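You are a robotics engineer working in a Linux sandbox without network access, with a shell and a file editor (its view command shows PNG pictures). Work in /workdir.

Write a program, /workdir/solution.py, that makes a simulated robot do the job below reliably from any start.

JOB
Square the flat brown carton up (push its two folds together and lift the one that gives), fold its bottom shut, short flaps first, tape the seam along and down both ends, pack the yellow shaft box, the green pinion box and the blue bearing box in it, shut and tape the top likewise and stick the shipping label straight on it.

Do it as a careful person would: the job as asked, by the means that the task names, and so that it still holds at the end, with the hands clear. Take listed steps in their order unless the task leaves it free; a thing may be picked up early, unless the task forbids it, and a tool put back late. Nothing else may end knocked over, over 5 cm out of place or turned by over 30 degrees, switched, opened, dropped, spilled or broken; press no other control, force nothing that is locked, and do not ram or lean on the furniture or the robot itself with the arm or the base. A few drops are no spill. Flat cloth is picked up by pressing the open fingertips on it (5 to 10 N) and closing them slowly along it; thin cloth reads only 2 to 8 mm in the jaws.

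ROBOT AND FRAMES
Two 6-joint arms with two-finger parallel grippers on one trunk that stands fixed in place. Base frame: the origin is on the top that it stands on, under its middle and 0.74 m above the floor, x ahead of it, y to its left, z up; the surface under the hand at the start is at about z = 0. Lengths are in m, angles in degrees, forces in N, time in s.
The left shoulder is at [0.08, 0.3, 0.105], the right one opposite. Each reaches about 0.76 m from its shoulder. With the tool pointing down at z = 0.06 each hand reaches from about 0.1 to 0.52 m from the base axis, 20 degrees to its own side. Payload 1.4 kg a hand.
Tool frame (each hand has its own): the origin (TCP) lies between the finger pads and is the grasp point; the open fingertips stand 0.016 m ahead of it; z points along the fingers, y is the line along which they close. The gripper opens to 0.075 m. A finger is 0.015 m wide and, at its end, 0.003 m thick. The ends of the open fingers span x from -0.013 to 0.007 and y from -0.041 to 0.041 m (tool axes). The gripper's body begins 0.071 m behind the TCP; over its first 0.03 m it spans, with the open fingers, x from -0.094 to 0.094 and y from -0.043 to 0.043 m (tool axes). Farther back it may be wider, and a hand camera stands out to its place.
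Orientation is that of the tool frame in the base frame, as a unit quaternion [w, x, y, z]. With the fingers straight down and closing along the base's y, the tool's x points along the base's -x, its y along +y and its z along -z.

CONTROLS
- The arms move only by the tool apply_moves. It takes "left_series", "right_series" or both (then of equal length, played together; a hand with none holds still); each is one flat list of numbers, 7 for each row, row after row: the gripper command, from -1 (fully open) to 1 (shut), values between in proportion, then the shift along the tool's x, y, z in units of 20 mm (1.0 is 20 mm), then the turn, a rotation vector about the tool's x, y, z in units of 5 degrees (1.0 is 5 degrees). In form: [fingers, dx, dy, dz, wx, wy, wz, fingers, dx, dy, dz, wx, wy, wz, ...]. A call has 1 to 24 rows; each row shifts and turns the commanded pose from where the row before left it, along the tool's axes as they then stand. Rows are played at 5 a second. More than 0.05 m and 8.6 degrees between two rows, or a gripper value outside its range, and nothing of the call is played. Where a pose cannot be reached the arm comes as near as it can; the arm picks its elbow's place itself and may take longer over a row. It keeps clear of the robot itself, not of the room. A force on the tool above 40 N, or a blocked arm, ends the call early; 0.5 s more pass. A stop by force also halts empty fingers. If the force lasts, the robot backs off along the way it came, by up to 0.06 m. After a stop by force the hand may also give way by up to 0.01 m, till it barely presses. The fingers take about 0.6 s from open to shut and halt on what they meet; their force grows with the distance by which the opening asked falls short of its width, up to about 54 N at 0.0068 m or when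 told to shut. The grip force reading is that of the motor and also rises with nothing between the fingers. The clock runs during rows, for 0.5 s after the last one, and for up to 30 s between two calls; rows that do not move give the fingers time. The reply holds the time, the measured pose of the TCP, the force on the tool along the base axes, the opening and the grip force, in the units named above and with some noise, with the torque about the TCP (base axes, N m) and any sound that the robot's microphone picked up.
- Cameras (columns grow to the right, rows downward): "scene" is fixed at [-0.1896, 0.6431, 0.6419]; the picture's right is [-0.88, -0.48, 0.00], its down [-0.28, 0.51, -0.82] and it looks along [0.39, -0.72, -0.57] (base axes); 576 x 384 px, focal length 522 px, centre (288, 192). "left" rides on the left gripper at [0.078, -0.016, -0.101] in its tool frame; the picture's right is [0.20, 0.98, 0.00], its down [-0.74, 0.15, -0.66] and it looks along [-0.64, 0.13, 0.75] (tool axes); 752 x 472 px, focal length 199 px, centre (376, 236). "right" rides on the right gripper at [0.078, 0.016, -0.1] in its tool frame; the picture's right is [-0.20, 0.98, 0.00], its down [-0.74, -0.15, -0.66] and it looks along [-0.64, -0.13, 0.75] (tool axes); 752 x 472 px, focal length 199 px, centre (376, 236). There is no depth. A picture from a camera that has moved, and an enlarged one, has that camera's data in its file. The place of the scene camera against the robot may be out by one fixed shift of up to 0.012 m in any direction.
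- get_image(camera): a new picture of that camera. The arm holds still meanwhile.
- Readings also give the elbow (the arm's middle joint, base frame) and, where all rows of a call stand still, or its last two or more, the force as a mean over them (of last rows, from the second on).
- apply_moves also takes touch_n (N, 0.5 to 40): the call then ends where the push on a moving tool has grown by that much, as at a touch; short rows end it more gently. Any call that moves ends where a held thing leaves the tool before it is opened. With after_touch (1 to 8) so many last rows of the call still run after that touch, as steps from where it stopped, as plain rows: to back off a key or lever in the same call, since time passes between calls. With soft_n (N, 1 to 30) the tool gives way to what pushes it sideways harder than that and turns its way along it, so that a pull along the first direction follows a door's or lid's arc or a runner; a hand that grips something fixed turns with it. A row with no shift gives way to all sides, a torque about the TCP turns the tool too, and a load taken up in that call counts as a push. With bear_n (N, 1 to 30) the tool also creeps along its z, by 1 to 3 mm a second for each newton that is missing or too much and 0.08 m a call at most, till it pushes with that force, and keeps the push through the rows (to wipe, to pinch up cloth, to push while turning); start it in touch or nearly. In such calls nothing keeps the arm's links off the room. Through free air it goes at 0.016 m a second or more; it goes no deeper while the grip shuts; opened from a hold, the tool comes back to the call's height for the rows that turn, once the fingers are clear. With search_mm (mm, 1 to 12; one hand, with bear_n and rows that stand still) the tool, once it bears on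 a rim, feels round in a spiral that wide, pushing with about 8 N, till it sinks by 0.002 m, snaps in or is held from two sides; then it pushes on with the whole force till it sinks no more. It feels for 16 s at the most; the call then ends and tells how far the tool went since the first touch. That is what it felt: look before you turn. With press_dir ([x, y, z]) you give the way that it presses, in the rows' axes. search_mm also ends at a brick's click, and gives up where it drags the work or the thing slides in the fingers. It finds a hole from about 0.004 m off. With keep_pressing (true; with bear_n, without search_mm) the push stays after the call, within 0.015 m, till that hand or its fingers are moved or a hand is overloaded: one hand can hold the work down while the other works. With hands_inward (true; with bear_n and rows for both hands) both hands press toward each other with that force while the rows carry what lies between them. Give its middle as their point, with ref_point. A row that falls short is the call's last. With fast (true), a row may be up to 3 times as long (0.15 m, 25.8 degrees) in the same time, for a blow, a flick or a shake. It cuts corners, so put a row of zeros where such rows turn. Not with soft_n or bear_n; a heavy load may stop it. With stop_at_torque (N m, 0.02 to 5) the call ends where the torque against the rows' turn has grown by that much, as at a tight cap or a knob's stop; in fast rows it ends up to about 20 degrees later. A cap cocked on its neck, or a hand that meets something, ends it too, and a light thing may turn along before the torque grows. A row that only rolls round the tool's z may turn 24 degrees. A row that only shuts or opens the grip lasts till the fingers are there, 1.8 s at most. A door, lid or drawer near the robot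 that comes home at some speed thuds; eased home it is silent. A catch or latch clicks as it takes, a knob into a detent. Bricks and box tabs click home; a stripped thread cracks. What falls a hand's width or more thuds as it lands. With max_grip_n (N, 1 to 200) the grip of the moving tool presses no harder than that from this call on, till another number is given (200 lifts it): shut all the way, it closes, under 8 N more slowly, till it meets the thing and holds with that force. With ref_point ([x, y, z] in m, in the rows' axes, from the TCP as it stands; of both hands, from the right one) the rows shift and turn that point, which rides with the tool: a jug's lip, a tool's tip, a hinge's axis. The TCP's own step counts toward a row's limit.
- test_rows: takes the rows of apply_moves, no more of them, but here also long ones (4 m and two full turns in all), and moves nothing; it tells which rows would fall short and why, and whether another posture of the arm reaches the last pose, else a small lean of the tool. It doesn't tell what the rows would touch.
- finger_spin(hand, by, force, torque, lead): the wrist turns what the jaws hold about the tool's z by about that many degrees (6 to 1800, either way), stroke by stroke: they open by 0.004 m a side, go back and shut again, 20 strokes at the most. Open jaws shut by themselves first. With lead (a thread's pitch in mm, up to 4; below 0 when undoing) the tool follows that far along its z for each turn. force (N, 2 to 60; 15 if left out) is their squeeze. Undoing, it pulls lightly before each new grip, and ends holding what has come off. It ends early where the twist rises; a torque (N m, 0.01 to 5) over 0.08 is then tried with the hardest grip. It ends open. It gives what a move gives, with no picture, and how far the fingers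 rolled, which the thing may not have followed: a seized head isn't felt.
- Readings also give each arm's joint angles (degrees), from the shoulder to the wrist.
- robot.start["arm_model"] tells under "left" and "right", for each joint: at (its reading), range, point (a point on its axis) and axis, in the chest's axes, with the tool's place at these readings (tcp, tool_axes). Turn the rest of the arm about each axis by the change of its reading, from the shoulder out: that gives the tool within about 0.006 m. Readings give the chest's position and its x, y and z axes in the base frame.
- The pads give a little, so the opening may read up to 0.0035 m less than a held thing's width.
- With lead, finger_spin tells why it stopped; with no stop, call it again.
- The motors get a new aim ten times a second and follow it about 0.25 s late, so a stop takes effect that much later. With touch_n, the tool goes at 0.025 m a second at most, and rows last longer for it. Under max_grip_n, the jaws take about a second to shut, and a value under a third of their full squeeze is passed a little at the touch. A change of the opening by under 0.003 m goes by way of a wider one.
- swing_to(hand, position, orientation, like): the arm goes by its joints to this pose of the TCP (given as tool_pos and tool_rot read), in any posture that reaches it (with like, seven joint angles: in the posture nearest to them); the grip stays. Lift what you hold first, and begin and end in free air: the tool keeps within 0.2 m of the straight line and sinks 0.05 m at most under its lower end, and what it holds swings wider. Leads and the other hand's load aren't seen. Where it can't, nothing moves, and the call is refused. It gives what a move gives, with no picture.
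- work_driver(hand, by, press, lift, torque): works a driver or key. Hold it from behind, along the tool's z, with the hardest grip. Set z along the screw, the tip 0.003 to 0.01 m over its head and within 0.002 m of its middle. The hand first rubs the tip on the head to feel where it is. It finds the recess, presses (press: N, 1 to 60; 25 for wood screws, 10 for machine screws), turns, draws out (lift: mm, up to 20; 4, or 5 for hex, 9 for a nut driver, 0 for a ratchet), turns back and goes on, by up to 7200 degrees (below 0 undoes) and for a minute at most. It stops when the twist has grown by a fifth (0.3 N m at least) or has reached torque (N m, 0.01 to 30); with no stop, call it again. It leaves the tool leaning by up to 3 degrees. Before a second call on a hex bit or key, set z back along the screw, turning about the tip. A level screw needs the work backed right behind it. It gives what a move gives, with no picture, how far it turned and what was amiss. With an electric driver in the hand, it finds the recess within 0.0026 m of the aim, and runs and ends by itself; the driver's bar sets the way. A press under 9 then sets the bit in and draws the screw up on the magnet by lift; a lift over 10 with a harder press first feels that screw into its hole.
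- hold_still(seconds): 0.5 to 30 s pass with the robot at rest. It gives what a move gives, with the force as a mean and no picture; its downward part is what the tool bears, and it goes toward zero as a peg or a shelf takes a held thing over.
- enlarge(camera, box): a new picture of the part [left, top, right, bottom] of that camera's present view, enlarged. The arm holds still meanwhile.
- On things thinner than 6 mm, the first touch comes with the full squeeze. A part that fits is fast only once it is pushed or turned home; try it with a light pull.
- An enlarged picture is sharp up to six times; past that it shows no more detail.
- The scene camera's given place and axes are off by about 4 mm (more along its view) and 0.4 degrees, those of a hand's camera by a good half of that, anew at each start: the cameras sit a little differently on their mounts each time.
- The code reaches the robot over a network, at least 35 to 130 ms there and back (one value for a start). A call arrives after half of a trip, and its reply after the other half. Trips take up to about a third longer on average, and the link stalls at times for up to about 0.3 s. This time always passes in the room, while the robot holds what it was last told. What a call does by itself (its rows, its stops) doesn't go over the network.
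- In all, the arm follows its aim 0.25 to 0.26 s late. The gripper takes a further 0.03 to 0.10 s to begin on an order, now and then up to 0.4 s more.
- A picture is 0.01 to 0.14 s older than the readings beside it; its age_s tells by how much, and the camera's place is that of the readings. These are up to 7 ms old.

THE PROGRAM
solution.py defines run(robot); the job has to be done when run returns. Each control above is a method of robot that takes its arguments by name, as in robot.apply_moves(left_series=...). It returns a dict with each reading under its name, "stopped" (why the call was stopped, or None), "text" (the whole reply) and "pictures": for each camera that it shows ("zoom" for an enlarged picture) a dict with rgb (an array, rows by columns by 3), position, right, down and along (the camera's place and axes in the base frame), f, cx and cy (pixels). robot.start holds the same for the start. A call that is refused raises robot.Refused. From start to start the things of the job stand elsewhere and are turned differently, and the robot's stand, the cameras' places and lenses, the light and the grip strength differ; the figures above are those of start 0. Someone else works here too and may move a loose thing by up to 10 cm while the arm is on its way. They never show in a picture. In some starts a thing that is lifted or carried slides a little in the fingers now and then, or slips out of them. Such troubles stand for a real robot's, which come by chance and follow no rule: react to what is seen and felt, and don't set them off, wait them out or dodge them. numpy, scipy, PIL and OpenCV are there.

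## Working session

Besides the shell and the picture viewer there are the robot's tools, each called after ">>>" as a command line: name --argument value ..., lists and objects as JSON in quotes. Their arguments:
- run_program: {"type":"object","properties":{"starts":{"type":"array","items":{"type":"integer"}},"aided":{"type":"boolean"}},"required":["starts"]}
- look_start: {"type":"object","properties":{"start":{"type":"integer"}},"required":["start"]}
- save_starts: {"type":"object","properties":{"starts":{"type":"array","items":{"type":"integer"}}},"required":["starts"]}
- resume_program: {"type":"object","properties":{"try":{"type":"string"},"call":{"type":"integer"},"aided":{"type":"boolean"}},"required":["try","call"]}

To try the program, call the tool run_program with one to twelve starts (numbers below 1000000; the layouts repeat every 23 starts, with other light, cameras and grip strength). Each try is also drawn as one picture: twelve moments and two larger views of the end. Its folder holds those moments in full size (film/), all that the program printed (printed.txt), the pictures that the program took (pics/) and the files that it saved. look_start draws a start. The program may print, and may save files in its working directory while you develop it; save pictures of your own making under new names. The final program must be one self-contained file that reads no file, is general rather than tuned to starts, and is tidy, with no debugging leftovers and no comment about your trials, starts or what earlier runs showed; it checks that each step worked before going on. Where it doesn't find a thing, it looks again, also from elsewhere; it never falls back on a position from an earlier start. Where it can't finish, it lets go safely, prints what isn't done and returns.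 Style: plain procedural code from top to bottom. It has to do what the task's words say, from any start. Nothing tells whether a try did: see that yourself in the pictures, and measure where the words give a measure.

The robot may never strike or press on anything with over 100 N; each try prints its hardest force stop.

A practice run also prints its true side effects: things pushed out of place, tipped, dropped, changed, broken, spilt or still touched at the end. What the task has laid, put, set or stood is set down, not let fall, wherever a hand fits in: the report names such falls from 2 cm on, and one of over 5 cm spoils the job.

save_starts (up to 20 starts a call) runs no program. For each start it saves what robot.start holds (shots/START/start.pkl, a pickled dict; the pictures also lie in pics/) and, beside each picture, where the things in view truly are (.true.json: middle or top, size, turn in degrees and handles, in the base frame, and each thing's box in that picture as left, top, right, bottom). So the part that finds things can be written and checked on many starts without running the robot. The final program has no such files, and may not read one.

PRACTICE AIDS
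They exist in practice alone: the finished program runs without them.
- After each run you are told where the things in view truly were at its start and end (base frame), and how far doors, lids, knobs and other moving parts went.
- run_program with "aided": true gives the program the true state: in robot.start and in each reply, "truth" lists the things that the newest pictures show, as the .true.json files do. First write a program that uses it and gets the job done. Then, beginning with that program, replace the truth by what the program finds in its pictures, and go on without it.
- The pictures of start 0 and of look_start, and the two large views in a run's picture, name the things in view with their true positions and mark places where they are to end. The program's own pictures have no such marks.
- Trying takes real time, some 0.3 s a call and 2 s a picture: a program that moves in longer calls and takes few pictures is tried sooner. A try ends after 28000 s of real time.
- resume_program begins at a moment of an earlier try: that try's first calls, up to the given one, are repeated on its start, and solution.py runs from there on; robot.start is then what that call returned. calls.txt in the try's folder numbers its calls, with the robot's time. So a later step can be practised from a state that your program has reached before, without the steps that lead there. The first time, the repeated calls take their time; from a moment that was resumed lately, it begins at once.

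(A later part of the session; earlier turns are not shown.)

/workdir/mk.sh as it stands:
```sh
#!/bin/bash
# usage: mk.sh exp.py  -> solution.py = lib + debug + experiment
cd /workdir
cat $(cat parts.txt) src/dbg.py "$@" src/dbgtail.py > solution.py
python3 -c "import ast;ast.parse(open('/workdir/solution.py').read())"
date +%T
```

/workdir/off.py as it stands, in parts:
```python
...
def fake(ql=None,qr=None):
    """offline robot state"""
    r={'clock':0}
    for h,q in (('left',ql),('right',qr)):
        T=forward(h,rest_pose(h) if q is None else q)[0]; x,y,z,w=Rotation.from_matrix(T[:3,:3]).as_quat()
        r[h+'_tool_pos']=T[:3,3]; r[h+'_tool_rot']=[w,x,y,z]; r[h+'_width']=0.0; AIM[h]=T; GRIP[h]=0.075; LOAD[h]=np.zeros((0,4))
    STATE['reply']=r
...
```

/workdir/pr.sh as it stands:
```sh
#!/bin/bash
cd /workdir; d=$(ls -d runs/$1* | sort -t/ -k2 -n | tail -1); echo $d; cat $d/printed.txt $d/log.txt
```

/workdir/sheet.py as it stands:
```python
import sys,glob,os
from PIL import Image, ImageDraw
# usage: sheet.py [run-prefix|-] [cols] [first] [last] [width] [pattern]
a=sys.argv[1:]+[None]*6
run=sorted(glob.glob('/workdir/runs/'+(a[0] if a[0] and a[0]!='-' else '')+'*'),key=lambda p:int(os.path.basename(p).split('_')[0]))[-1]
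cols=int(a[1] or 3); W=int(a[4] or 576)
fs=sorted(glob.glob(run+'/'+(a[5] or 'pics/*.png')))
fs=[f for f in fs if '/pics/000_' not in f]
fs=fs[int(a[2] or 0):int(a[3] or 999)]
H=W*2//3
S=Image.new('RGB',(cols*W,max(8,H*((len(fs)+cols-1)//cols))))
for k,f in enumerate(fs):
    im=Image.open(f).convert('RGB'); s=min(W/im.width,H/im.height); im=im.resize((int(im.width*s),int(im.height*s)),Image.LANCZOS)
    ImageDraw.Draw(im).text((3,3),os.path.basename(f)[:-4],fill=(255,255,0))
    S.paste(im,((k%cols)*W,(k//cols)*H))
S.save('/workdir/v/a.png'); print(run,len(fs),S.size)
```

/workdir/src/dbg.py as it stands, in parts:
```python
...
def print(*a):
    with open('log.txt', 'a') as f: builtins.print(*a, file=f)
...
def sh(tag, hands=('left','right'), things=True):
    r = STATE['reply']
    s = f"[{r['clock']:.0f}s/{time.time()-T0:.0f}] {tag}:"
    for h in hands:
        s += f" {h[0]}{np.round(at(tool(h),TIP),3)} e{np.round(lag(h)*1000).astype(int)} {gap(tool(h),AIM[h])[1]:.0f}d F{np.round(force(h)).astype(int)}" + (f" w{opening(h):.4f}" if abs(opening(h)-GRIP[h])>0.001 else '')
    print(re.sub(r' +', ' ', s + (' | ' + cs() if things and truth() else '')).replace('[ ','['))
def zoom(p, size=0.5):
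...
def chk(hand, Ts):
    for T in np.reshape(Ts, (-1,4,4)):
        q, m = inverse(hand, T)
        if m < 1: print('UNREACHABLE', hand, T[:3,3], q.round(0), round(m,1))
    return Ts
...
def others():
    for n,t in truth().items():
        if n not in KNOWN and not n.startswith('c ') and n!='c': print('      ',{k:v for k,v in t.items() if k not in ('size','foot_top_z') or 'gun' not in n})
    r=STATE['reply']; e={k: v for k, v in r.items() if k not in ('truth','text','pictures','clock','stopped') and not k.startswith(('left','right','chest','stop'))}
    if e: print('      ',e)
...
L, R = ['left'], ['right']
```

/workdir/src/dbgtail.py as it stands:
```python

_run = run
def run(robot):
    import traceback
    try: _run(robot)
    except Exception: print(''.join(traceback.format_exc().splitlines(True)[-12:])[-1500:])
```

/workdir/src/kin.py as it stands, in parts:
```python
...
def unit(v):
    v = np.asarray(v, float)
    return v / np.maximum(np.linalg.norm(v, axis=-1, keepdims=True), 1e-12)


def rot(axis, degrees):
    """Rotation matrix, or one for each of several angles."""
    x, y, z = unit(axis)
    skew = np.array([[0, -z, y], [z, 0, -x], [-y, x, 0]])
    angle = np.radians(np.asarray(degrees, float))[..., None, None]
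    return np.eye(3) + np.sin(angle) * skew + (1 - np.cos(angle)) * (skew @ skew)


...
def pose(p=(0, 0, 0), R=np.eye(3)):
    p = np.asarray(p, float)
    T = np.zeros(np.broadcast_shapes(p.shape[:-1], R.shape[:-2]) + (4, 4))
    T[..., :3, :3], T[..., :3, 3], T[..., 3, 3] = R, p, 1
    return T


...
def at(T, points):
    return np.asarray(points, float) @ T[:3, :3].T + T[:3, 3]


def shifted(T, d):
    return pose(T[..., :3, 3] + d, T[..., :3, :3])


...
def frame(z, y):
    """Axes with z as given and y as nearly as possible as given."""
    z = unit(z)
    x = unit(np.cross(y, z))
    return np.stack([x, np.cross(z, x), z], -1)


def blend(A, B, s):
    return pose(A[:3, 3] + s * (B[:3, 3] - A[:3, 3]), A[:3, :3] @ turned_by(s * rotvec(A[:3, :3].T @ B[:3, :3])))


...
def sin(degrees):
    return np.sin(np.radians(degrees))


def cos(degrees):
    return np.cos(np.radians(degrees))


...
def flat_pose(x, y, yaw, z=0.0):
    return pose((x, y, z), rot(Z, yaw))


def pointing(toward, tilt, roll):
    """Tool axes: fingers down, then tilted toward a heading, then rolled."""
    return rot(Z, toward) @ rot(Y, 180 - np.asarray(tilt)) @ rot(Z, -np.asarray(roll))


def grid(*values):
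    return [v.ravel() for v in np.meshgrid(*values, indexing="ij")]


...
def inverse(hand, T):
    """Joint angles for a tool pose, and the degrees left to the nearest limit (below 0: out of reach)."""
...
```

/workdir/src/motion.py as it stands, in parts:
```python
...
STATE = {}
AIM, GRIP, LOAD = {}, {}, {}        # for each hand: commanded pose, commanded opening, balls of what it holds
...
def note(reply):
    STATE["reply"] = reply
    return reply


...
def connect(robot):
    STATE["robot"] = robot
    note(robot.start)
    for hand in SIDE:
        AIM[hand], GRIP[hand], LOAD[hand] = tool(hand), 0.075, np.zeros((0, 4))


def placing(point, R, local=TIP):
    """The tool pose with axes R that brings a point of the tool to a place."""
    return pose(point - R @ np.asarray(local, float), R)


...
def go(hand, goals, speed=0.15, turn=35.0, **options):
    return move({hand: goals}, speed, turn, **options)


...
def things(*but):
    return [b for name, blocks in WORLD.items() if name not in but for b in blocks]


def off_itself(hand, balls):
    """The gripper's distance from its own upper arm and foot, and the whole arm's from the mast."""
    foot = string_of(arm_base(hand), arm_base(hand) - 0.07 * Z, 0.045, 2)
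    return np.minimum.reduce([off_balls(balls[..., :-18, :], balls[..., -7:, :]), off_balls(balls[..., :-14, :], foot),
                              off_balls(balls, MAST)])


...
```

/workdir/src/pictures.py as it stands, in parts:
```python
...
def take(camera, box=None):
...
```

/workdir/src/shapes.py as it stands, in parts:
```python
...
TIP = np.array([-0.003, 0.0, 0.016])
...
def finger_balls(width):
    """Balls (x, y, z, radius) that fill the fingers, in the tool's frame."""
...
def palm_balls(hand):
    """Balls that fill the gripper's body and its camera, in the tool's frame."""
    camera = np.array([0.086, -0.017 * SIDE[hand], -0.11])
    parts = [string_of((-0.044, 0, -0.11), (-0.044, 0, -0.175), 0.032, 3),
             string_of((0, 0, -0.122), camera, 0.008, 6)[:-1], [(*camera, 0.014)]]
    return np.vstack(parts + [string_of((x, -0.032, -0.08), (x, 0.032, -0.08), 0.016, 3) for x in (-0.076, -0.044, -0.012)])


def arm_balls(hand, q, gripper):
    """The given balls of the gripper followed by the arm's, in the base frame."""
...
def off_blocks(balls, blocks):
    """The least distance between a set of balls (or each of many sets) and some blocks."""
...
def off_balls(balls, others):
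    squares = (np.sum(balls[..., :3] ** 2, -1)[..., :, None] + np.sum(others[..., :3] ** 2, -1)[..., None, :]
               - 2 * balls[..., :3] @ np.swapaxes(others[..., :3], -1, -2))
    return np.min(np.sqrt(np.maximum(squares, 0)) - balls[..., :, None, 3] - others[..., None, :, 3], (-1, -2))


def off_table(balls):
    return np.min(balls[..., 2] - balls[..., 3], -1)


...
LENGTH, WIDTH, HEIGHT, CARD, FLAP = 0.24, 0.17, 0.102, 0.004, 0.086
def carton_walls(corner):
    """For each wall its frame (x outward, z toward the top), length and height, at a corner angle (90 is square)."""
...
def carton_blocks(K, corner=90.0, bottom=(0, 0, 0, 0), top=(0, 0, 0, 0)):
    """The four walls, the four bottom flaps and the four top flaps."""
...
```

>>> resume_program --try "011_start19" --call 19 --aided true

```text
start 19: the program ran to its end; ended at 85 s after 32 calls; force stops 3, the hardest at 40 N; side effects: spares carton right is still touched; picture: runs/017_start19/film.png
truly, at the start (base frame, m): yellow shaft box middle [0.195, -0.24, 0.017], turned -66.0 degrees; flat brown carton inside top [0.28, 0.105, 0.089], turned 90.0 degrees; green pinion box middle [0.312, -0.3, 0.015], turned 25.0 degrees; shipping label middle [0.092, 0.5, 0.075], turned 90.0 degrees; flat brown carton back bottom flap middle [0.329, 0.275, 0.012], turned to 0.0 degrees (shut 90.0, open 0.0); flat brown carton back wall middle [0.235, 0.275, 0.012], turned to 178.0 degrees (shut 90.0, open 0.0); flat brown carton front bottom flap middle [0.329, 0.105, 0.002], turned to 0.0 degrees (shut 90.0, open 0.0); flat brown carton left bottom flap middle [0.325, 0.07, 0.009], turned to 0.0 degrees (shut 90.0, open 0.0); flat brown carton back top flap middle [0.141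, 0.275, 0.012], turned to 0.0 degrees (shut 90.0, open 0.0); flat brown carton left wall middle [0.235, 0.07, 0.009], turned to 2.0 degrees (shut 90.0, open 0.0); red tape gun middle [0.28, 0.586, 0.029], turned -82.0 degrees; flat brown carton left top flap middle [0.145, 0.07, 0.009], turned to 0.0 degrees (shut 90.0, open 0.0); label feeder middle [0.059, 0.5, 0.038], turned 90.0 degrees
truly, at the end (base frame, m): flat brown carton middle [0.244, 0.0, 0.002], turned 90.0 degrees; yellow shaft box middle [0.235, -0.429, 0.017], turned -20.0 degrees; flat brown carton inside top [0.289, 0.0, 0.089], turned 90.0 degrees; green pinion box middle [0.312, -0.3, 0.015], turned 25.0 degrees; blue bearing box middle [0.205, -0.332, 0.01], turned 160.0 degrees; shipping label middle [0.092, 0.5, 0.075], turned 90.0 degrees; flat brown carton left wall middle [0.245, -0.11, 0.088], turned to 82.0 degrees (shut 90.0, open 0.0); flat brown carton right wall middle [0.244, 0.134, 0.088], turned to 82.0 degrees (shut 90.0, open 0.0); flat brown carton left bottom flap middle [0.335, -0.11, 0.088], turned to 0.0 degrees (shut 90.0, open 0.0); flat brown carton left top flap middle [0.155, -0.11, 0.088], turned to 0.0 degrees (shut 90.0, open 0.0); flat brown carton right bottom flap middle [0.334, 0.134, 0.087], turned to -0.0 degrees (shut 90.0, open 0.0); flat brown carton right top flap middle [0.154, 0.134, 0.087], turned to -1.2 degrees (shut 90.0, open 0.0); flat brown carton back wall middle [0.244, 0.024, 0.174], turned to 98.0 degrees (shut 90.0, open 0.0); flat brown carton front bottom flap middle [0.338, 0.0, 0.003], turned to 1.1 degrees (shut 90.0, open 0.0); flat brown carton back bottom flap middle [0.338, 0.024, 0.174], turned to 0.0 degrees (shut 90.0, open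 0.0); flat brown carton back top flap middle [0.15, 0.023, 0.173], turned to 1.2 degrees (shut 90.0, open 0.0)
truly, parts that move: flat brown carton back bottom flap turns from 90 (shut) to 0 (open) degrees: 0 at the start, 0 to 0 on the way, 0 at the end; flat brown carton back wall turns from 90 (shut) to 0 (open) degrees: 178 at the start, 45 to 178 on the way, 98 at the end; flat brown carton front bottom flap turns from 90 (shut) to 0 (open) degrees: 0 at the start, 0 to 1.3 on the way, 1.1 at the end; flat brown carton left bottom flap turns from 90 (shut) to 0 (open) degrees: 0 at the start, 0 to 0 on the way, 0 at the end; flat brown carton back top flap turns from 90 (shut) to 0 (open) degrees: 0 at the start, 0 to 1.6 on the way, 1.2 at the end; flat brown carton left wall turns from 90 (shut) to 0 (open) degrees: 2 at the start, 2 to 135 on the way, 82 at the end; flat brown carton left top flap turns from 90 (shut) to 0 (open) degrees: 0 at the start, 0 to 0 on the way, 0 at the end; flat brown carton front top flap turns from 90 (shut) to 0 (open) degrees: 0 at the start, 0 to 0.2 on the way, 0.2 at the end
```

```bash
cd /workdir && ./pr.sh | cut -c1-260; python3 sheet.py - 3 3 12 500
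```

```text
runs/017_start19
[33s/6] start: l[0.245 0.087 0.106] e[0 0 0] 0d F[0 2 -1] r[0.204 -0.331 0.123] e[0 0 0] 0d F[0 -1 0] | K[0.245 0.085 0.007] yaw90 up-y~0 c2 b[0?,0,0,0] t[0?,0,0,0]
[36s/9] b: r[0.244 -0.135 0.042] e[0 -1 2] 0d F[1 -2 1] | K[0.245 0.085 0.007] yaw90 up-y~0 c2 b[0?,0,0,0] t[0?,0,0,0]
   stop: stopped in row 2 (right hand): the force on the tool passed its limit at 40 N (the readings are from after the stop); the commanded pose is now the measured one
[38s/13] b in: r[0.25 -0.123 0.007] e[0 0 0] 0d F[0 0 0] | K[0.245 0.085 0.007] yaw90 up-y~0 c2 b[0?,0,0,0] t[0?,0,0,0]
clipped left [0.246 0.33  0.045] [  26.   -5.  130.   73.  -32. -121.] -3.4
[41s/17] p: l[0.244 0.316 0.035] e[0 -2 1] 0d F[2 0 0] | K[0.245 0.085 0.007] yaw90 up-y~0 c2 b[0?,0,0,0] t[0?,0,0,0]
clipped left [0.244 0.33  0.035] [  26.   -4.  132.   70.  -32. -118.] -0.4
clipped left [0.245 0.33  0.024] [  26.   -3.  134.   67.  -32. -119.] -1.4
clipped left [0.245 0.33  0.013] [  26.   -2.  135.   64.  -32. -120.] -2.4
clipped left [0.246 0.33  0.002] [  26.   -0.  137.   61.  -32. -121.] -3.4
   stop: stopped in row 4 (left hand): the force on the tool passed its limit at 40 N (the readings are from after the stop); the commanded pose is now the measured one
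[43s/20] p down: l[0.244 0.317 0.007] e[0 0 0] 0d F[0 0 2] | K[0.245 0.085 0.007] yaw90 up-y~0 c2 b[0?,0,0,0] t[0?,0,0,0]
[44s/22] 2 0.01: l[0.248 0.313 0.005] e[1 23 12] 5d F[-6 13 22] r[0.251 -0.123 0.006] e[1 0 -1] 0d F[0 0 0] | K[0.245 0.085 0.007] yaw90 up-y~0 c2 b[0?,0,0,0] t[0?,0,0,0]
[45s/23] 2 0.03: l[0.247 0.31 0.004] e[1 40 11] 11d F[-7 16 24] r[0.251 -0.123 0.006] e[1 0 -1] 0d F[0 0 0] | K[0.245 0.085 0.007] yaw90 up-y~0 c2 b[0?,0,0,0] t[0?,0,0,0]
   stop: stopped in row 2 (left hand): the force on the tool passed its limit at 40 N (the readings are from after the stop); the commanded pose is now the measured one
[46s/25] 5 0.04: l[0.248 0.313 0.007] e[0 0 0] 0d F[-1 2 0] r[0.251 -0.123 0.007] e[1 0 -1] 0d F[0 0 0] | K[0.245 0.085 0.007] yaw90 up-y~0 c2 b[0?,0,0,0] t[0?,0,0,0]
[48s/28] 8 0.05: l[0.257 0.286 0.007] e[11 38 -1] 10d F[-2 16 10] r[0.252 -0.125 0.007] e[2 -2 0] 1d F[-1 -8 4] | K[0.245 0.079 0.006] yaw91 up-y~0 c2 b[0?,0,0,0] t[0?,0,0,0]
[49s/31] 11 0.05: l[0.255 0.285 0.009] e[9 38 -7] 11d F[1 14 2] r[0.253 -0.126 0.006] e[3 -3 -1] 1d F[-1 -9 3] | K[0.246 0.077 0.007] yaw91 up-y~0 c2 b[0?,0,0,0] t[0?,0,0,0]
[50s/33] 15 0.04: l[0.253 0.286 0.016] e[8 31 -12] 9d F[1 7 -2] r[0.253 -0.126 0.006] e[3 -3 -1] 1d F[0 -8 3] | K[0.247 0.077 0.01 ] yaw90 up-y~1 c2 b[0?,0,0,0] t[0?,0,0,0]
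[51s/35] 25 0.03: l[0.255 0.283 0.046] e[9 29 -9] 8d F[0 11 -1] r[0.254 -0.126 0.006] e[3 -3 -1] 1d F[0 -8 2] | K[0.248 0.077 0.025] yaw90 up-y~5 c2 b[0?,0,0,0] t[0?,0,0,0]
[53s/38] 40 0.02: l[0.254 0.276 0.086] e[8 34 -7] 9d F[0 10 0] r[0.254 -0.127 0.006] e[3 -4 -1] 1d F[1 -10 4] | K[0.247 0.074 0.044] yaw90 up-y~11 c2 b[0?,0,0,0] t[0?,0,0,2]
[54s/41] 60 0.02: l[0.251 0.223 0.134] e[6 25 3] 6d F[1 9 6] r[0.254 -0.127 0.006] e[4 -4 -1] 1d F[0 -7 4] | K[0.245 0.049 0.068] yaw91 up-y~0 c50 b[0?,0,0,0] t[0?,0,0,1]
[56s/46] 75: l[0.251 0.178 0.161] e[5 20 14] 5d F[0 8 9] r[0.255 -0.128 0.005] e[5 -5 -2] 2d F[1 -8 2] | K[0.245 0.029 0.081] yaw91 up-y~0 c66 b[-0,0,0,0] t[0?,0,0,1]
[60s/54] 90: l[0.25 0.122 0.176] e[5 8 24] 5d F[2 4 15] r[0.256 -0.129 0.005] e[5 -6 -2] 2d F[0 -9 2] | K[0.246 0.002 0.089] yaw92 up-y~0 c85 b[-0,0,0,0] t[0?,0,0,1]
[62s/61] back: l[0.252 0.268 0.085] e[6 8 1] 2d F[-1 2 2] | K[0.244 0.069 0.045] yaw92 up-y~0 c29 b[-0,0,0,0] t[-1,0,0,1]
[66s/68] 105: l[0.254 0.059 0.17 ] e[9 -13 24] 8d F[-1 1 4] r[0.255 -0.128 0.003] e[5 -5 -4] 2d F[1 -2 0] | K[0.246 -0.028 0.084] yaw92 up-y~0 c108 b[-0,0,0,0] t[-1,0,0,1]
[68s/73] back: l[0.253 0.238 0.124] e[7 7 7] 3d F[2 3 5] | K[0.244 0.056 0.063] yaw92 up-y~1 c44 b[-0,1,0,0] t[-1,0,0,1]
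[71s/79] 120: l[0.25 0.02 0.144] e[6 -12 16] 6d F[-2 3 -1] r[0.254 -0.127 0.003] e[4 -4 -4] 2d F[0 0 0] | K[0.245 -0.045 0.072] yaw93 up-y~0 c126 b[-0,1,0,0] t[-1,0,0,1]
[74s/85] back: l[0.248 0.192 0.145] e[2 -2 3] 2d F[1 -1 2] | K[0.24 0.034 0.084] yaw93 up-y~0 c70 b[-0,1,0,0] t[-1,0,0,1]
[77s/90] 135: l[0.242 0.018 0.118] e[-3 22 19] 3d F[-1 8 2] r[0.254 -0.127 0.003] e[3 -4 -4] 2d F[-1 -3 -1] | K[0.245 -0.048 0.07 ] yaw90 up-y~2 c135 b[-0,1,0,0] t[-1,0,0,1]
[80s/95] back: l[0.245 0.147 0.161] e[0 -5 5] 2d F[2 -2 3] | K[0.244 0.011 0.088] yaw90 up-y~0 c82 b[-0,1,0,0] t[-1,0,0,1]
[85s/104] wait: | K[0.244 0.012 0.088] yaw90 up-y~0 c82 b[-0,1,0,0] t[-1,0,0,1]
/workdir/runs/017_start19 5 (1500, 666)
```

View /workdir/v/a.png

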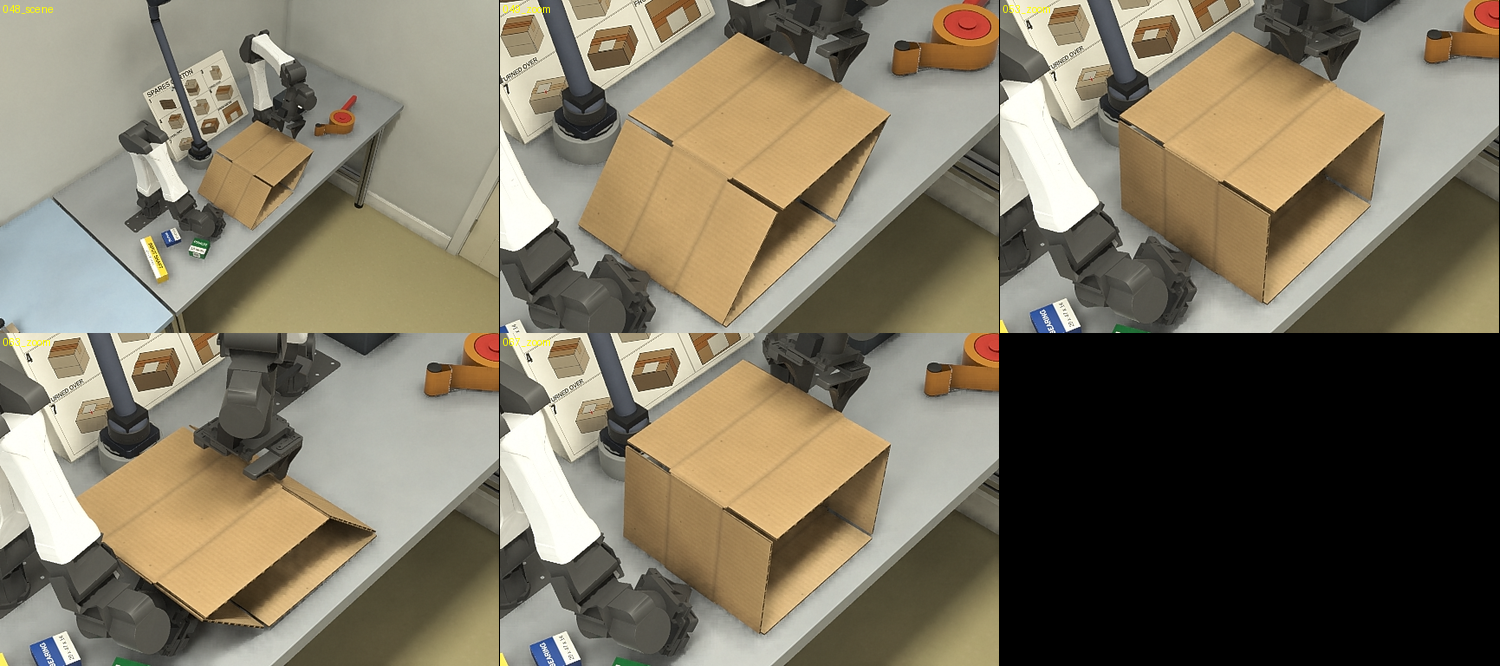

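```bash
cd /workdir && tail -2 runs/017*/calls.txt && cat > exp/e6.py <<'EOF'
def run(robot):
    connect(robot); take('scene'); sh('start')
    C=flat_pose(0.245,0,90)
    GRIP['right']=0.0; GRIP['left']=0.06
    def arc(a,push):
        fold=at(C,[0.12+0.174*cos(a),0,0.004+0.174*sin(a)]); d=unit(at(C,[-0.12,0,0])-fold)
        return placing(fold+push*d,pointing(-90,np.interp(a,[0,20,120],[36,36,10]),0),[-0.018,0,0.006])
    def sweep(a,b,p): go('left',chk('left',[arc(x,p) for x in np.linspace(a,b,2+int(abs(a-b)/12))]),0.12)
    sweep(80,25,-0.005); sh('free',L)
    note(robot.hold_still(seconds=5));sh('wait',[])
    for top,t in ((130,10),(140,1),(145,10)):
        sweep(25,top,0.012); sh(f'{top}'); note(robot.hold_still(seconds=t)); sh('held')
        sweep(top,70,0.005); sweep(70,25,-0.005); sh('free',L)
        note(robot.hold_still(seconds=4));sh('wait',[])
    zoom(at(C,[0.0,0,0.08]),0.7)
EOF
./mk.sh exp/e6.py
```

```text
50 85.4 s hold_still
51 85.5 s enlarge
23:10:34
```

>>> resume_program --try "017_start19" --call 50 --aided true

```text
start 19: the program ran to its end; ended at 162 s after 20 calls; force stops 3, the hardest at 40 N; side effects: none; picture: runs/018_start19/film.png
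truly, at the start (base frame, m): yellow shaft box middle [0.195, -0.24, 0.017], turned -66.0 degrees; flat brown carton inside top [0.28, 0.105, 0.089], turned 90.0 degrees; green pinion box middle [0.312, -0.3, 0.015], turned 25.0 degrees; shipping label middle [0.092, 0.5, 0.075], turned 90.0 degrees; flat brown carton back bottom flap middle [0.329, 0.275, 0.012], turned to 0.0 degrees (shut 90.0, open 0.0); flat brown carton back wall middle [0.235, 0.275, 0.012], turned to 178.0 degrees (shut 90.0, open 0.0); flat brown carton front bottom flap middle [0.329, 0.105, 0.002], turned to 0.0 degrees (shut 90.0, open 0.0); flat brown carton left bottom flap middle [0.325, 0.07, 0.009], turned to 0.0 degrees (shut 90.0, open 0.0); flat brown carton back top flap middle [0.141, 0.275, 0.012], turned to 0.0 degrees (shut 90.0, open 0.0); flat brown carton left wall middle [0.235, 0.07, 0.009], turned to 2.0 degrees (shut 90.0, open 0.0); red tape gun middle [0.28, 0.586, 0.029], turned -82.0 degrees; flat brown carton left top flap middle [0.145, 0.07, 0.009], turned to 0.0 degrees (shut 90.0, open 0.0); label feeder middle [0.059, 0.5, 0.038], turned 90.0 degrees
truly, at the end (base frame, m): flat brown carton middle [0.248, 0.007, 0.002], turned 88.0 degrees; yellow shaft box middle [0.235, -0.429, 0.017], turned -20.0 degrees; flat brown carton inside top [0.292, 0.006, 0.089], turned 88.0 degrees; green pinion box middle [0.312, -0.3, 0.015], turned 25.0 degrees; blue bearing box middle [0.205, -0.332, 0.01], turned 160.0 degrees; shipping label middle [0.092, 0.5, 0.075], turned 90.0 degrees; flat brown carton left wall middle [0.244, -0.12, 0.088], turned to 93.5 degrees (shut 90.0, open 0.0); flat brown carton left bottom flap middle [0.334, -0.123, 0.088],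 turned to -0.0 degrees (shut 90.0, open 0.0); flat brown carton left top flap middle [0.154, -0.118, 0.088], turned to -0.0 degrees (shut 90.0, open 0.0); flat brown carton front bottom flap middle [0.341, 0.004, 0.003], turned to 1.0 degrees (shut 90.0, open 0.0); flat brown carton front top flap middle [0.154, 0.009, 0.002], turned to 0.6 degrees (shut 90.0, open 0.0); flat brown carton right wall middle [0.251, 0.123, 0.089], turned to 93.5 degrees (shut 90.0, open 0.0); flat brown carton right top flap middle [0.161, 0.127, 0.089], turned to -1.2 degrees (shut 90.0, open 0.0); flat brown carton right bottom flap middle [0.341, 0.121, 0.088], turned to -0.0 degrees (shut 90.0, open 0.0); flat brown carton back wall middle [0.247, -0.004, 0.175], turned to 86.5 degrees (shut 90.0, open 0.0); flat brown carton back bottom flap middle [0.341, -0.006, 0.175], turned to 0.0 degrees (shut 90.0, open 0.0)
truly, parts that move: flat brown carton back bottom flap turns from 90 (shut) to 0 (open) degrees: 0 at the start, 0 to 0 on the way, 0 at the end; flat brown carton back wall turns from 90 (shut) to 0 (open) degrees: 178 at the start, 45 to 178 on the way, 86.5 at the end; flat brown carton front bottom flap turns from 90 (shut) to 0 (open) degrees: 0 at the start, 0 to 1.3 on the way, 1 at the end; flat brown carton left bottom flap turns from 90 (shut) to 0 (open) degrees: 0 at the start, 0 to 0 on the way, -0 at the end; flat brown carton back top flap turns from 90 (shut) to 0 (open) degrees: 0 at the start, 0 to 1.6 on the way, 1.1 at the end; flat brown carton left wall turns from 90 (shut) to 0 (open) degrees: 2 at the start, 2 to 135 on the way, 93.5 at the end; flat brown carton left top flap turns from 90 (shut) to 0 (open) degrees: 0 at the start, 0 to 0 on the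 way, -0 at the end; flat brown carton front top flap turns from 90 (shut) to 0 (open) degrees: 0 at the start, 0 to 0.6 on the way, 0.6 at the end
```

```bash
cd /workdir && ./pr.sh | cut -c1-260
```

```text
runs/018_start19
[85s/99] start: l[0.245 0.147 0.16 ] e[0 0 0] 0d F[1 -1 1] w0.0601 r[0.253 -0.126 0.003] e[0 0 0] 0d F[0 -1 0] w0.0000 | K[0.244 0.012 0.088] yaw90 up-y~0 c82 b[-0,1,0,0] t[0?,0,0,1]
[88s/104] free: l[0.243 0.29 0.061] e[-2 1 -1] 1d F[0 -1 0] | K[0.244 0.027 0.084] yaw90 up-y~0 c72 b[-0,1,0,0] t[0?,0,0,1]
[94s/109] wait: | K[0.244 0.027 0.084] yaw90 up-y~0 c72 b[-0,1,0,0] t[0?,0,0,1]
[98s/116] 130: l[0.241 0.028 0.119] e[-4 15 3] 2d F[-1 5 -1] r[0.253 -0.126 0.003] e[0 0 0] 0d F[-1 -3 0] | K[0.246 -0.047 0.072] yaw89 up-y~1 c131 b[-0,1,0,0] t[0?,0,0,1]
[109s/133] held: l[0.241 0.028 0.119] e[-4 15 3] 2d F[0 4 0] r[0.253 -0.126 0.003] e[0 0 0] 0d F[0 -2 -1] | K[0.245 -0.047 0.072] yaw89 up-y~1 c131 b[-0,1,-0,0] t[0?,0,-0,1]
[114s/142] free: l[0.244 0.293 0.061] e[-1 3 0] 1d F[0 0 1] | K[0.246 0.014 0.088] yaw89 up-y~0 c81 b[-0,1,-0,0] t[0?,0,-0,1]
[119s/148] wait: | K[0.246 0.014 0.088] yaw89 up-y~0 c81 b[-0,1,-0,0] t[0?,0,-0,1]
[124s/157] 140: l[0.24 0.025 0.111] e[-5 33 16] 4d F[1 7 11] r[0.252 -0.126 0.003] e[-1 0 -1] 0d F[0 -1 -3] | K[0.246 -0.047 0.07 ] yaw89 up-y~2 c135 b[-0,1,-0,0] t[0?,0,-0,1]
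[125s/159] held: l[0.24 0.025 0.111] e[-5 33 17] 4d F[0 7 9] r[0.252 -0.126 0.003] e[-1 0 -1] 0d F[0 -3 -2] | K[0.245 -0.047 0.07 ] yaw89 up-y~2 c135 b[-0,1,-0,0] t[0?,0,-0,1]
[131s/169] free: l[0.244 0.292 0.062] e[-1 2 0] 1d F[0 0 1] | K[0.247 0.004 0.089] yaw89 up-y~0 c89 b[-0,1,-0,0] t[0?,0,-0,1]
[135s/175] wait: | K[0.247 0.004 0.089] yaw89 up-y~0 c89 b[-0,1,-0,0] t[0?,0,-0,1]
[141s/182] 145: l[0.239 0.023 0.112] e[-6 41 30] 4d F[-1 10 15] r[0.252 -0.126 0.003] e[-1 0 -1] 0d F[0 -2 -3] | K[0.246 -0.047 0.07 ] yaw89 up-y~2 c135 b[-0,1,-0,0] t[0?,1,-0,1]
[151s/201] held: l[0.239 0.023 0.112] e[-6 41 30] 4d F[0 8 15] r[0.252 -0.126 0.003] e[-1 0 -1] 0d F[0 -2 -2] | K[0.245 -0.047 0.07 ] yaw89 up-y~2 c135 b[-0,1,-0,0] t[0?,1,-0,1]
[157s/212] free: l[0.243 0.291 0.062] e[-2 2 0] 1d F[-1 -3 0] | K[0.247 0.002 0.088] yaw88 up-y~0 c94 b[-0,1,-0,0] t[0?,1,-0,1]
[162s/218] wait: | K[0.247 0.002 0.088] yaw88 up-y~0 c94 b[-0,1,-0,0] t[0?,1,-0,1]
```

```bash
cd /workdir
cat >> src/motion.py <<'EOF'


# ---------------------------------------------------------------- choosing how to hold the hand

def touching(point, R, push, width):
    """The tool poses with axes R at which the fingers, coming along push, just touch at a point."""
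    balls = finger_balls(width)[:8]
    way = np.einsum("...ji,...j->...i", R, np.broadcast_to(push, R.shape[:-1]))
    ahead = np.max(way @ balls[:, :3].T + balls[:, 3], -1) - way @ TIP
    return placing(point - ahead[..., None] * push, R)


def awkwardness(hand, options, width, blocks, others=None, load=np.zeros((0, 4))):
    """For each option (a row of poses, each with its blocks) how near it comes to joint limits and to things."""
    gripper = np.vstack([finger_balls(width), palm_balls(hand)])
    gripper[:, 3] -= np.maximum(0, 0.028 - 0.25 * (TIP[2] - gripper[:, 2]))
    q, margin = inverse(hand, options)
    margin = np.where(np.abs(np.diff(q, axis=1)).max((1, 2), initial=0) > 75, -90, margin.min(1))
    cost = 100 - margin
    best = np.argsort(-margin)[:600]
    best = best[margin[best] > 0]
    room = np.ones(len(best))
    for k in range(options.shape[1] if len(best) else 0):
        balls = arm_balls(hand, q[best, k], np.vstack([gripper, load]))
        room = np.minimum.reduce([room, off_blocks(balls[:, :-3], blocks[k]), off_table(balls), off_itself(hand, balls)])
        if others is not None:
            room = np.minimum(room, off_balls(balls, others[k]))
    cost[best] = np.exp(-margin[best] / 9) + np.exp(-np.maximum(room, -0.03) / 0.009)
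    STATE["why"] = margin, dict(zip(best, room))  # DBG
    return cost
EOF
cat > t.py <<'EOF'
exec(open('off.py').read())
fake()
def show(tag,cost,*pars,n=4):
    m,r=STATE['why']
    print(tag,' | '.join(f"{[int(p[i]) if abs(p[i])>=1 or p[i]==0 else float(p[i]) for p in pars]} c{cost[i]:.2f} m{m[i]:.0f} r{r.get(i,0)*1000:.0f}" for i in np.argsort(cost)[:n]))
def lowest(blocks): return min(T[2,3]-np.abs(T[2,:3])@h for T,h in blocks)
def path(K0,K1,st,n=5):
    Ks=[blend(K0,K1,s) for s in np.linspace(0,1,n)]
    return [shifted(K,(0.01-lowest(carton_blocks(K,**st)))*Z) for K in Ks]
def sq(tag,Ks,wall,hand,st={}):
    T=carton_walls(90)[wall][0]; F=T@pose(X*CARD/2,frame(X,Y))
    h,t=grid(np.arange(0,360,10),np.arange(-65,66,5))
    loc=F@touching(np.zeros(3),pointing(h,t,0),-Z,0.05)
    opt=np.array(Ks)[None]@loc[:,None]
    c=awkwardness(hand,opt,0.05,[carton_blocks(K,**st) for K in Ks]); show(tag,c,h,t,n=3); return opt[np.argmin(c)]
if __name__=='__main__':
  for x in (0.2,0.25,0.3):
    K0=pose([x,0,0],frame(-X,-Z)); K1=pose([x,0,0],rot(Y,-90)@K0[:3,:3]); K2=pose([x,0,0],rot(Y,90)@K0[:3,:3])
    sq(f'flip {x}',path(K0,K1,{}),0,'left')
    for yaw in (-20,-45):
        K=pose([x,0,0],rot(Z,yaw)@K1[:3,:3])
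        sq(f' flip+yaw {yaw} L',path(K0,K,{}),0,'left');sq(f' flip+yaw {yaw} R',path(K0,K,{}),2,'right')
    for a,b,w in ((0,-45,0),(0,-60,0),(0,-90,0),(-45,-90,1),(-30,-90,1)):
        A,B=[pose([x,0,0],rot(Z,y)@K1[:3,:3]) for y in (a,b)]
        wl=w if (A@carton_walls(90)[w][0])[1,0]>0 else w+2
        sq(f' yaw {a} {b} L',path(A,B,{}),wl,'left');sq(f' yaw {a} {b} R',path(A,B,{}),(wl+2)%4,'right')
    st=dict(bottom=[90]*4); A=pose([x,0,0],rot(Y,180))
    for a in (180,90):
        sq(f' long flip {a}',path(pose([x,0,0],rot(Y,a)),pose([x,0,0],rot(Y,a-90)),st),1,'left',st)
    sq(f' long flip 180',path(pose([x,0,0],rot(Y,179)),pose([x,0,0]),st,9),1,'left',st)
    sq(f' long flip -180',path(pose([x,0,0],rot(Y,-179)),pose([x,0,0]),st,9),1,'left',st)
EOF
cp t.py sq.py; time python3 t.py
```

```text
flip 0.2 [130, 35] c0.35 m11 r27 | [130, 30] c0.36 m10 r27 | [130, 25] c0.38 m10 r27
 flip+yaw -20 L [120, 35] c0.23 m16 r27 | [120, 40] c0.24 m15 r27 | [110, 35] c0.25 m14 r27
 flip+yaw -20 R [70, -25] c0.84 m4 r14 | [80, -30] c1.00 m5 r8 | [70, -30] c1.00 m7 r6
 flip+yaw -45 L [110, 50] c0.22 m16 r27 | [110, 55] c0.22 m16 r27 | [100, 55] c0.26 m14 r27
 flip+yaw -45 R [40, -20] c0.55 m7 r23 | [40, -25] c0.60 m5 r27 | [50, -20] c0.73 m4 r21
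 yaw 0 -45 L [130, 35] c0.35 m11 r27 | [140, 40] c0.36 m11 r27 | [150, 40] c0.36 m10 r27
 yaw 0 -45 R [330, -35] c0.84 m6 r10 | [0, -40] c0.84 m12 r5 | [10, -40] c0.84 m12 r5
 yaw 0 -60 L [130, 45] c0.67 m4 r24 | [140, 45] c0.74 m5 r16 | [120, 45] c0.89 m2 r27
 yaw 0 -60 R [340, -35] c0.69 m9 r11 | [330, -35] c0.72 m6 r14 | [0, -40] c0.82 m13 r5
 yaw 0 -90 L [120, 60] c105.26 m-5 r0 | [130, 60] c108.07 m-8 r0 | [140, 65] c109.35 m-9 r0
 yaw 0 -90 R [330, -50] c6.98 m2 r-16 | [340, -50] c13.01 m5 r-23 | [0, -65] c14.92 m0 r-24
 yaw -45 -90 L [10, -30] c0.26 m16 r22 | [20, -30] c0.28 m14 r22 | [0, -30] c0.29 m16 r19
 yaw -45 -90 R [220, 30] c0.40 m9 r27 | [230, 35] c0.44 m8 r27 | [230, 40] c0.47 m8 r27
 yaw -30 -90 L [20, -30] c0.26 m15 r22 | [10, -30] c0.27 m15 r22 | [0, -30] c0.29 m16 r19
 yaw -30 -90 R [230, 40] c0.47 m8 r27 | [240, 40] c0.60 m6 r23 | [220, 40] c0.62 m5 r27
 long flip 180 [50, -25] c0.31 m12 r27 | [50, -20] c0.35 m11 r27 | [40, -30] c0.41 m10 r23
 long flip 90 [140, -35] c0.97 m3 r13 | [150, -30] c1.00 m1 r22 | [150, -25] c1.15 m2 r10
 long flip 180 [290, 35] c138.65 m-39 r0 | [280, 60] c140.39 m-40 r0 | [290, 45] c140.73 m-41 r0
 long flip -180 [90, 20] c107.59 m-8 r0 | [90, 25] c108.74 m-9 r0 | [90, 30] c108.86 m-9 r0
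flip 0.25 [130, 20] c0.24 m15 r27 | [130, 25] c0.29 m13 r27 | [310, -15] c0.33 m11 r27
 flip+yaw -20 L [110, 40] c0.16 m19 r27 | [110, 45] c0.18 m18 r27 | [120, 35] c0.21 m16 r27
 flip+yaw -20 R [60, -30] c0.39 m11 r22 | [60, -35] c0.44 m13 r14 | [60, -25] c0.46 m8 r27
 flip+yaw -45 L [110, 55] c0.22 m16 r27 | [110, 50] c0.23 m15 r27 | [100, 60] c0.24 m15 r27
 flip+yaw -45 R [50, -15] c0.35 m11 r24 | [50, -20] c0.39 m10 r24 | [50, -10] c0.48 m7 r27
 yaw 0 -45 L [130, 40] c0.24 m15 r27 | [130, 45] c0.24 m16 r24 | [140, 45] c0.29 m19 r16
 yaw 0 -45 R [10, -35] c0.39 m16 r14 | [350, -35] c0.39 m16 r14 | [0, -35] c0.39 m16 r14
 yaw 0 -60 L [120, 55] c0.36 m11 r24 | [120, 50] c0.36 m11 r27 | [120, 60] c0.42 m10 r22
 yaw 0 -60 R [350, -35] c0.36 m17 r14 | [0, -35] c0.39 m16 r14 | [10, -35] c0.40 m16 r14
 yaw 0 -90 L [110, 65] c108.04 m-8 r0 | [120, 65] c108.69 m-9 r0 | [130, 65] c115.92 m-16 r0
 yaw 0 -90 R [350, -65] c2.35 m9 r-6 | [0, -65] c2.56 m5 r-6 | [340, -65] c2.94 m0 r-6
 yaw -45 -90 L [350, -25] c0.15 m20 r27 | [10, -25] c0.16 m20 r27 | [0, -25] c0.16 m20 r27
 yaw -45 -90 R [230, 40] c0.28 m13 r27 | [220, 35] c0.28 m13 r27 | [230, 35] c0.31 m12 r27
 yaw -30 -90 L [10, -25] c0.14 m21 r27 | [10, -30] c0.15 m24 r22 | [0, -25] c0.16 m20 r27
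 yaw -30 -90 R [230, 45] c0.45 m11 r16 | [240, 45] c0.53 m9 r17 | [220, 45] c0.77 m4 r16
 long flip 180 [50, -20] c0.33 m11 r27 | [40, -25] c0.36 m11 r27 | [40, -30] c0.41 m10 r23
 long flip 90 [140, -30] c0.83 m3 r22 | [320, 35] c1.02 m1 r18 | [140, -25] c1.10 m1 r14
 long flip 180 [140, 0] c125.22 m-25 r0 | [270, 10] c130.39 m-30 r0 | [130, 0] c130.95 m-31 r0
 long flip -180 [80, 15] c28.98 m0 r-32 | [80, 20] c100.83 m-1 r0 | [80, 25] c104.25 m-4 r0
flip 0.3 [120, 25] c0.20 m17 r27 | [120, 20] c0.22 m16 r27 | [120, 30] c0.22 m16 r27
 flip+yaw -20 L [100, 45] c0.15 m21 r27 | [110, 40] c0.16 m20 r27 | [110, 45] c0.18 m18 r27
 flip+yaw -20 R [60, -30] c0.44 m9 r22 | [60, -25] c0.52 m7 r27 | [60, -35] c0.55 m10 r14
 flip+yaw -45 L [100, 60] c0.20 m17 r27 | [90, 60] c0.21 m16 r27 | [110, 50] c0.24 m15 r27
 flip+yaw -45 R [60, -20] c0.25 m14 r27 | [60, -25] c0.27 m13 r27 | [70, -25] c0.29 m13 r27
 yaw 0 -45 L [130, 45] c0.17 m20 r24 | [130, 50] c0.26 m21 r16 | [120, 40] c0.26 m14 r27
 yaw 0 -45 R [0, -25] c0.17 m19 r27 | [0, -30] c0.17 m22 r22 | [10, -30] c0.18 m21 r22
 yaw 0 -60 L [120, 55] c0.28 m14 r24 | [120, 60] c0.28 m15 r22 | [120, 65] c0.29 m15 r20
 yaw 0 -60 R [0, -25] c0.16 m20 r27 | [0, -30] c0.16 m23 r22 | [10, -25] c0.17 m19 r27
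 yaw 0 -90 L [120, 65] c126.41 m-26 r0 | [130, 65] c134.30 m-34 r0 | [340, -65] c140.19 m-40 r0
 yaw 0 -90 R [350, -40] c0.73 m17 r5 | [0, -40] c0.87 m11 r5 | [340, -40] c1.03 m7 r5
 yaw -45 -90 L [0, -25] c0.10 m26 r27 | [350, -25] c0.11 m25 r27 | [0, -30] c0.11 m31 r22
 yaw -45 -90 R [230, 40] c0.20 m17 r27 | [240, 35] c0.28 m13 r27 | [220, 40] c0.28 m13 r27
 yaw -30 -90 L [0, -25] c0.10 m26 r27 | [350, -25] c0.11 m25 r27 | [0, -30] c0.11 m32 r22
 yaw -30 -90 R [250, 45] c0.55 m7 r22 | [250, 50] c0.69 m7 r14 | [240, 45] c0.72 m5 r17
 long flip 180 [40, -20] c0.27 m14 r27 | [210, 25] c0.28 m13 r27 | [210, 30] c0.31 m12 r27
 long flip 90 [310, 30] c0.72 m8 r10 | [310, 35] c0.72 m5 r16 | [130, -30] c0.77 m3 r22
 long flip 180 [130, 0] c115.86 m-16 r0 | [120, 0] c119.54 m-20 r0 | [140, 0] c121.00 m-21 r0
 long flip -180 [260, -5] c100.25 m-0 r0 | [260, -10] c100.45 m-0 r0 | [80, 15] c102.50 m-2 r0
real	0m2.579s
user	0m2.230s
sys	0m0.236s
```

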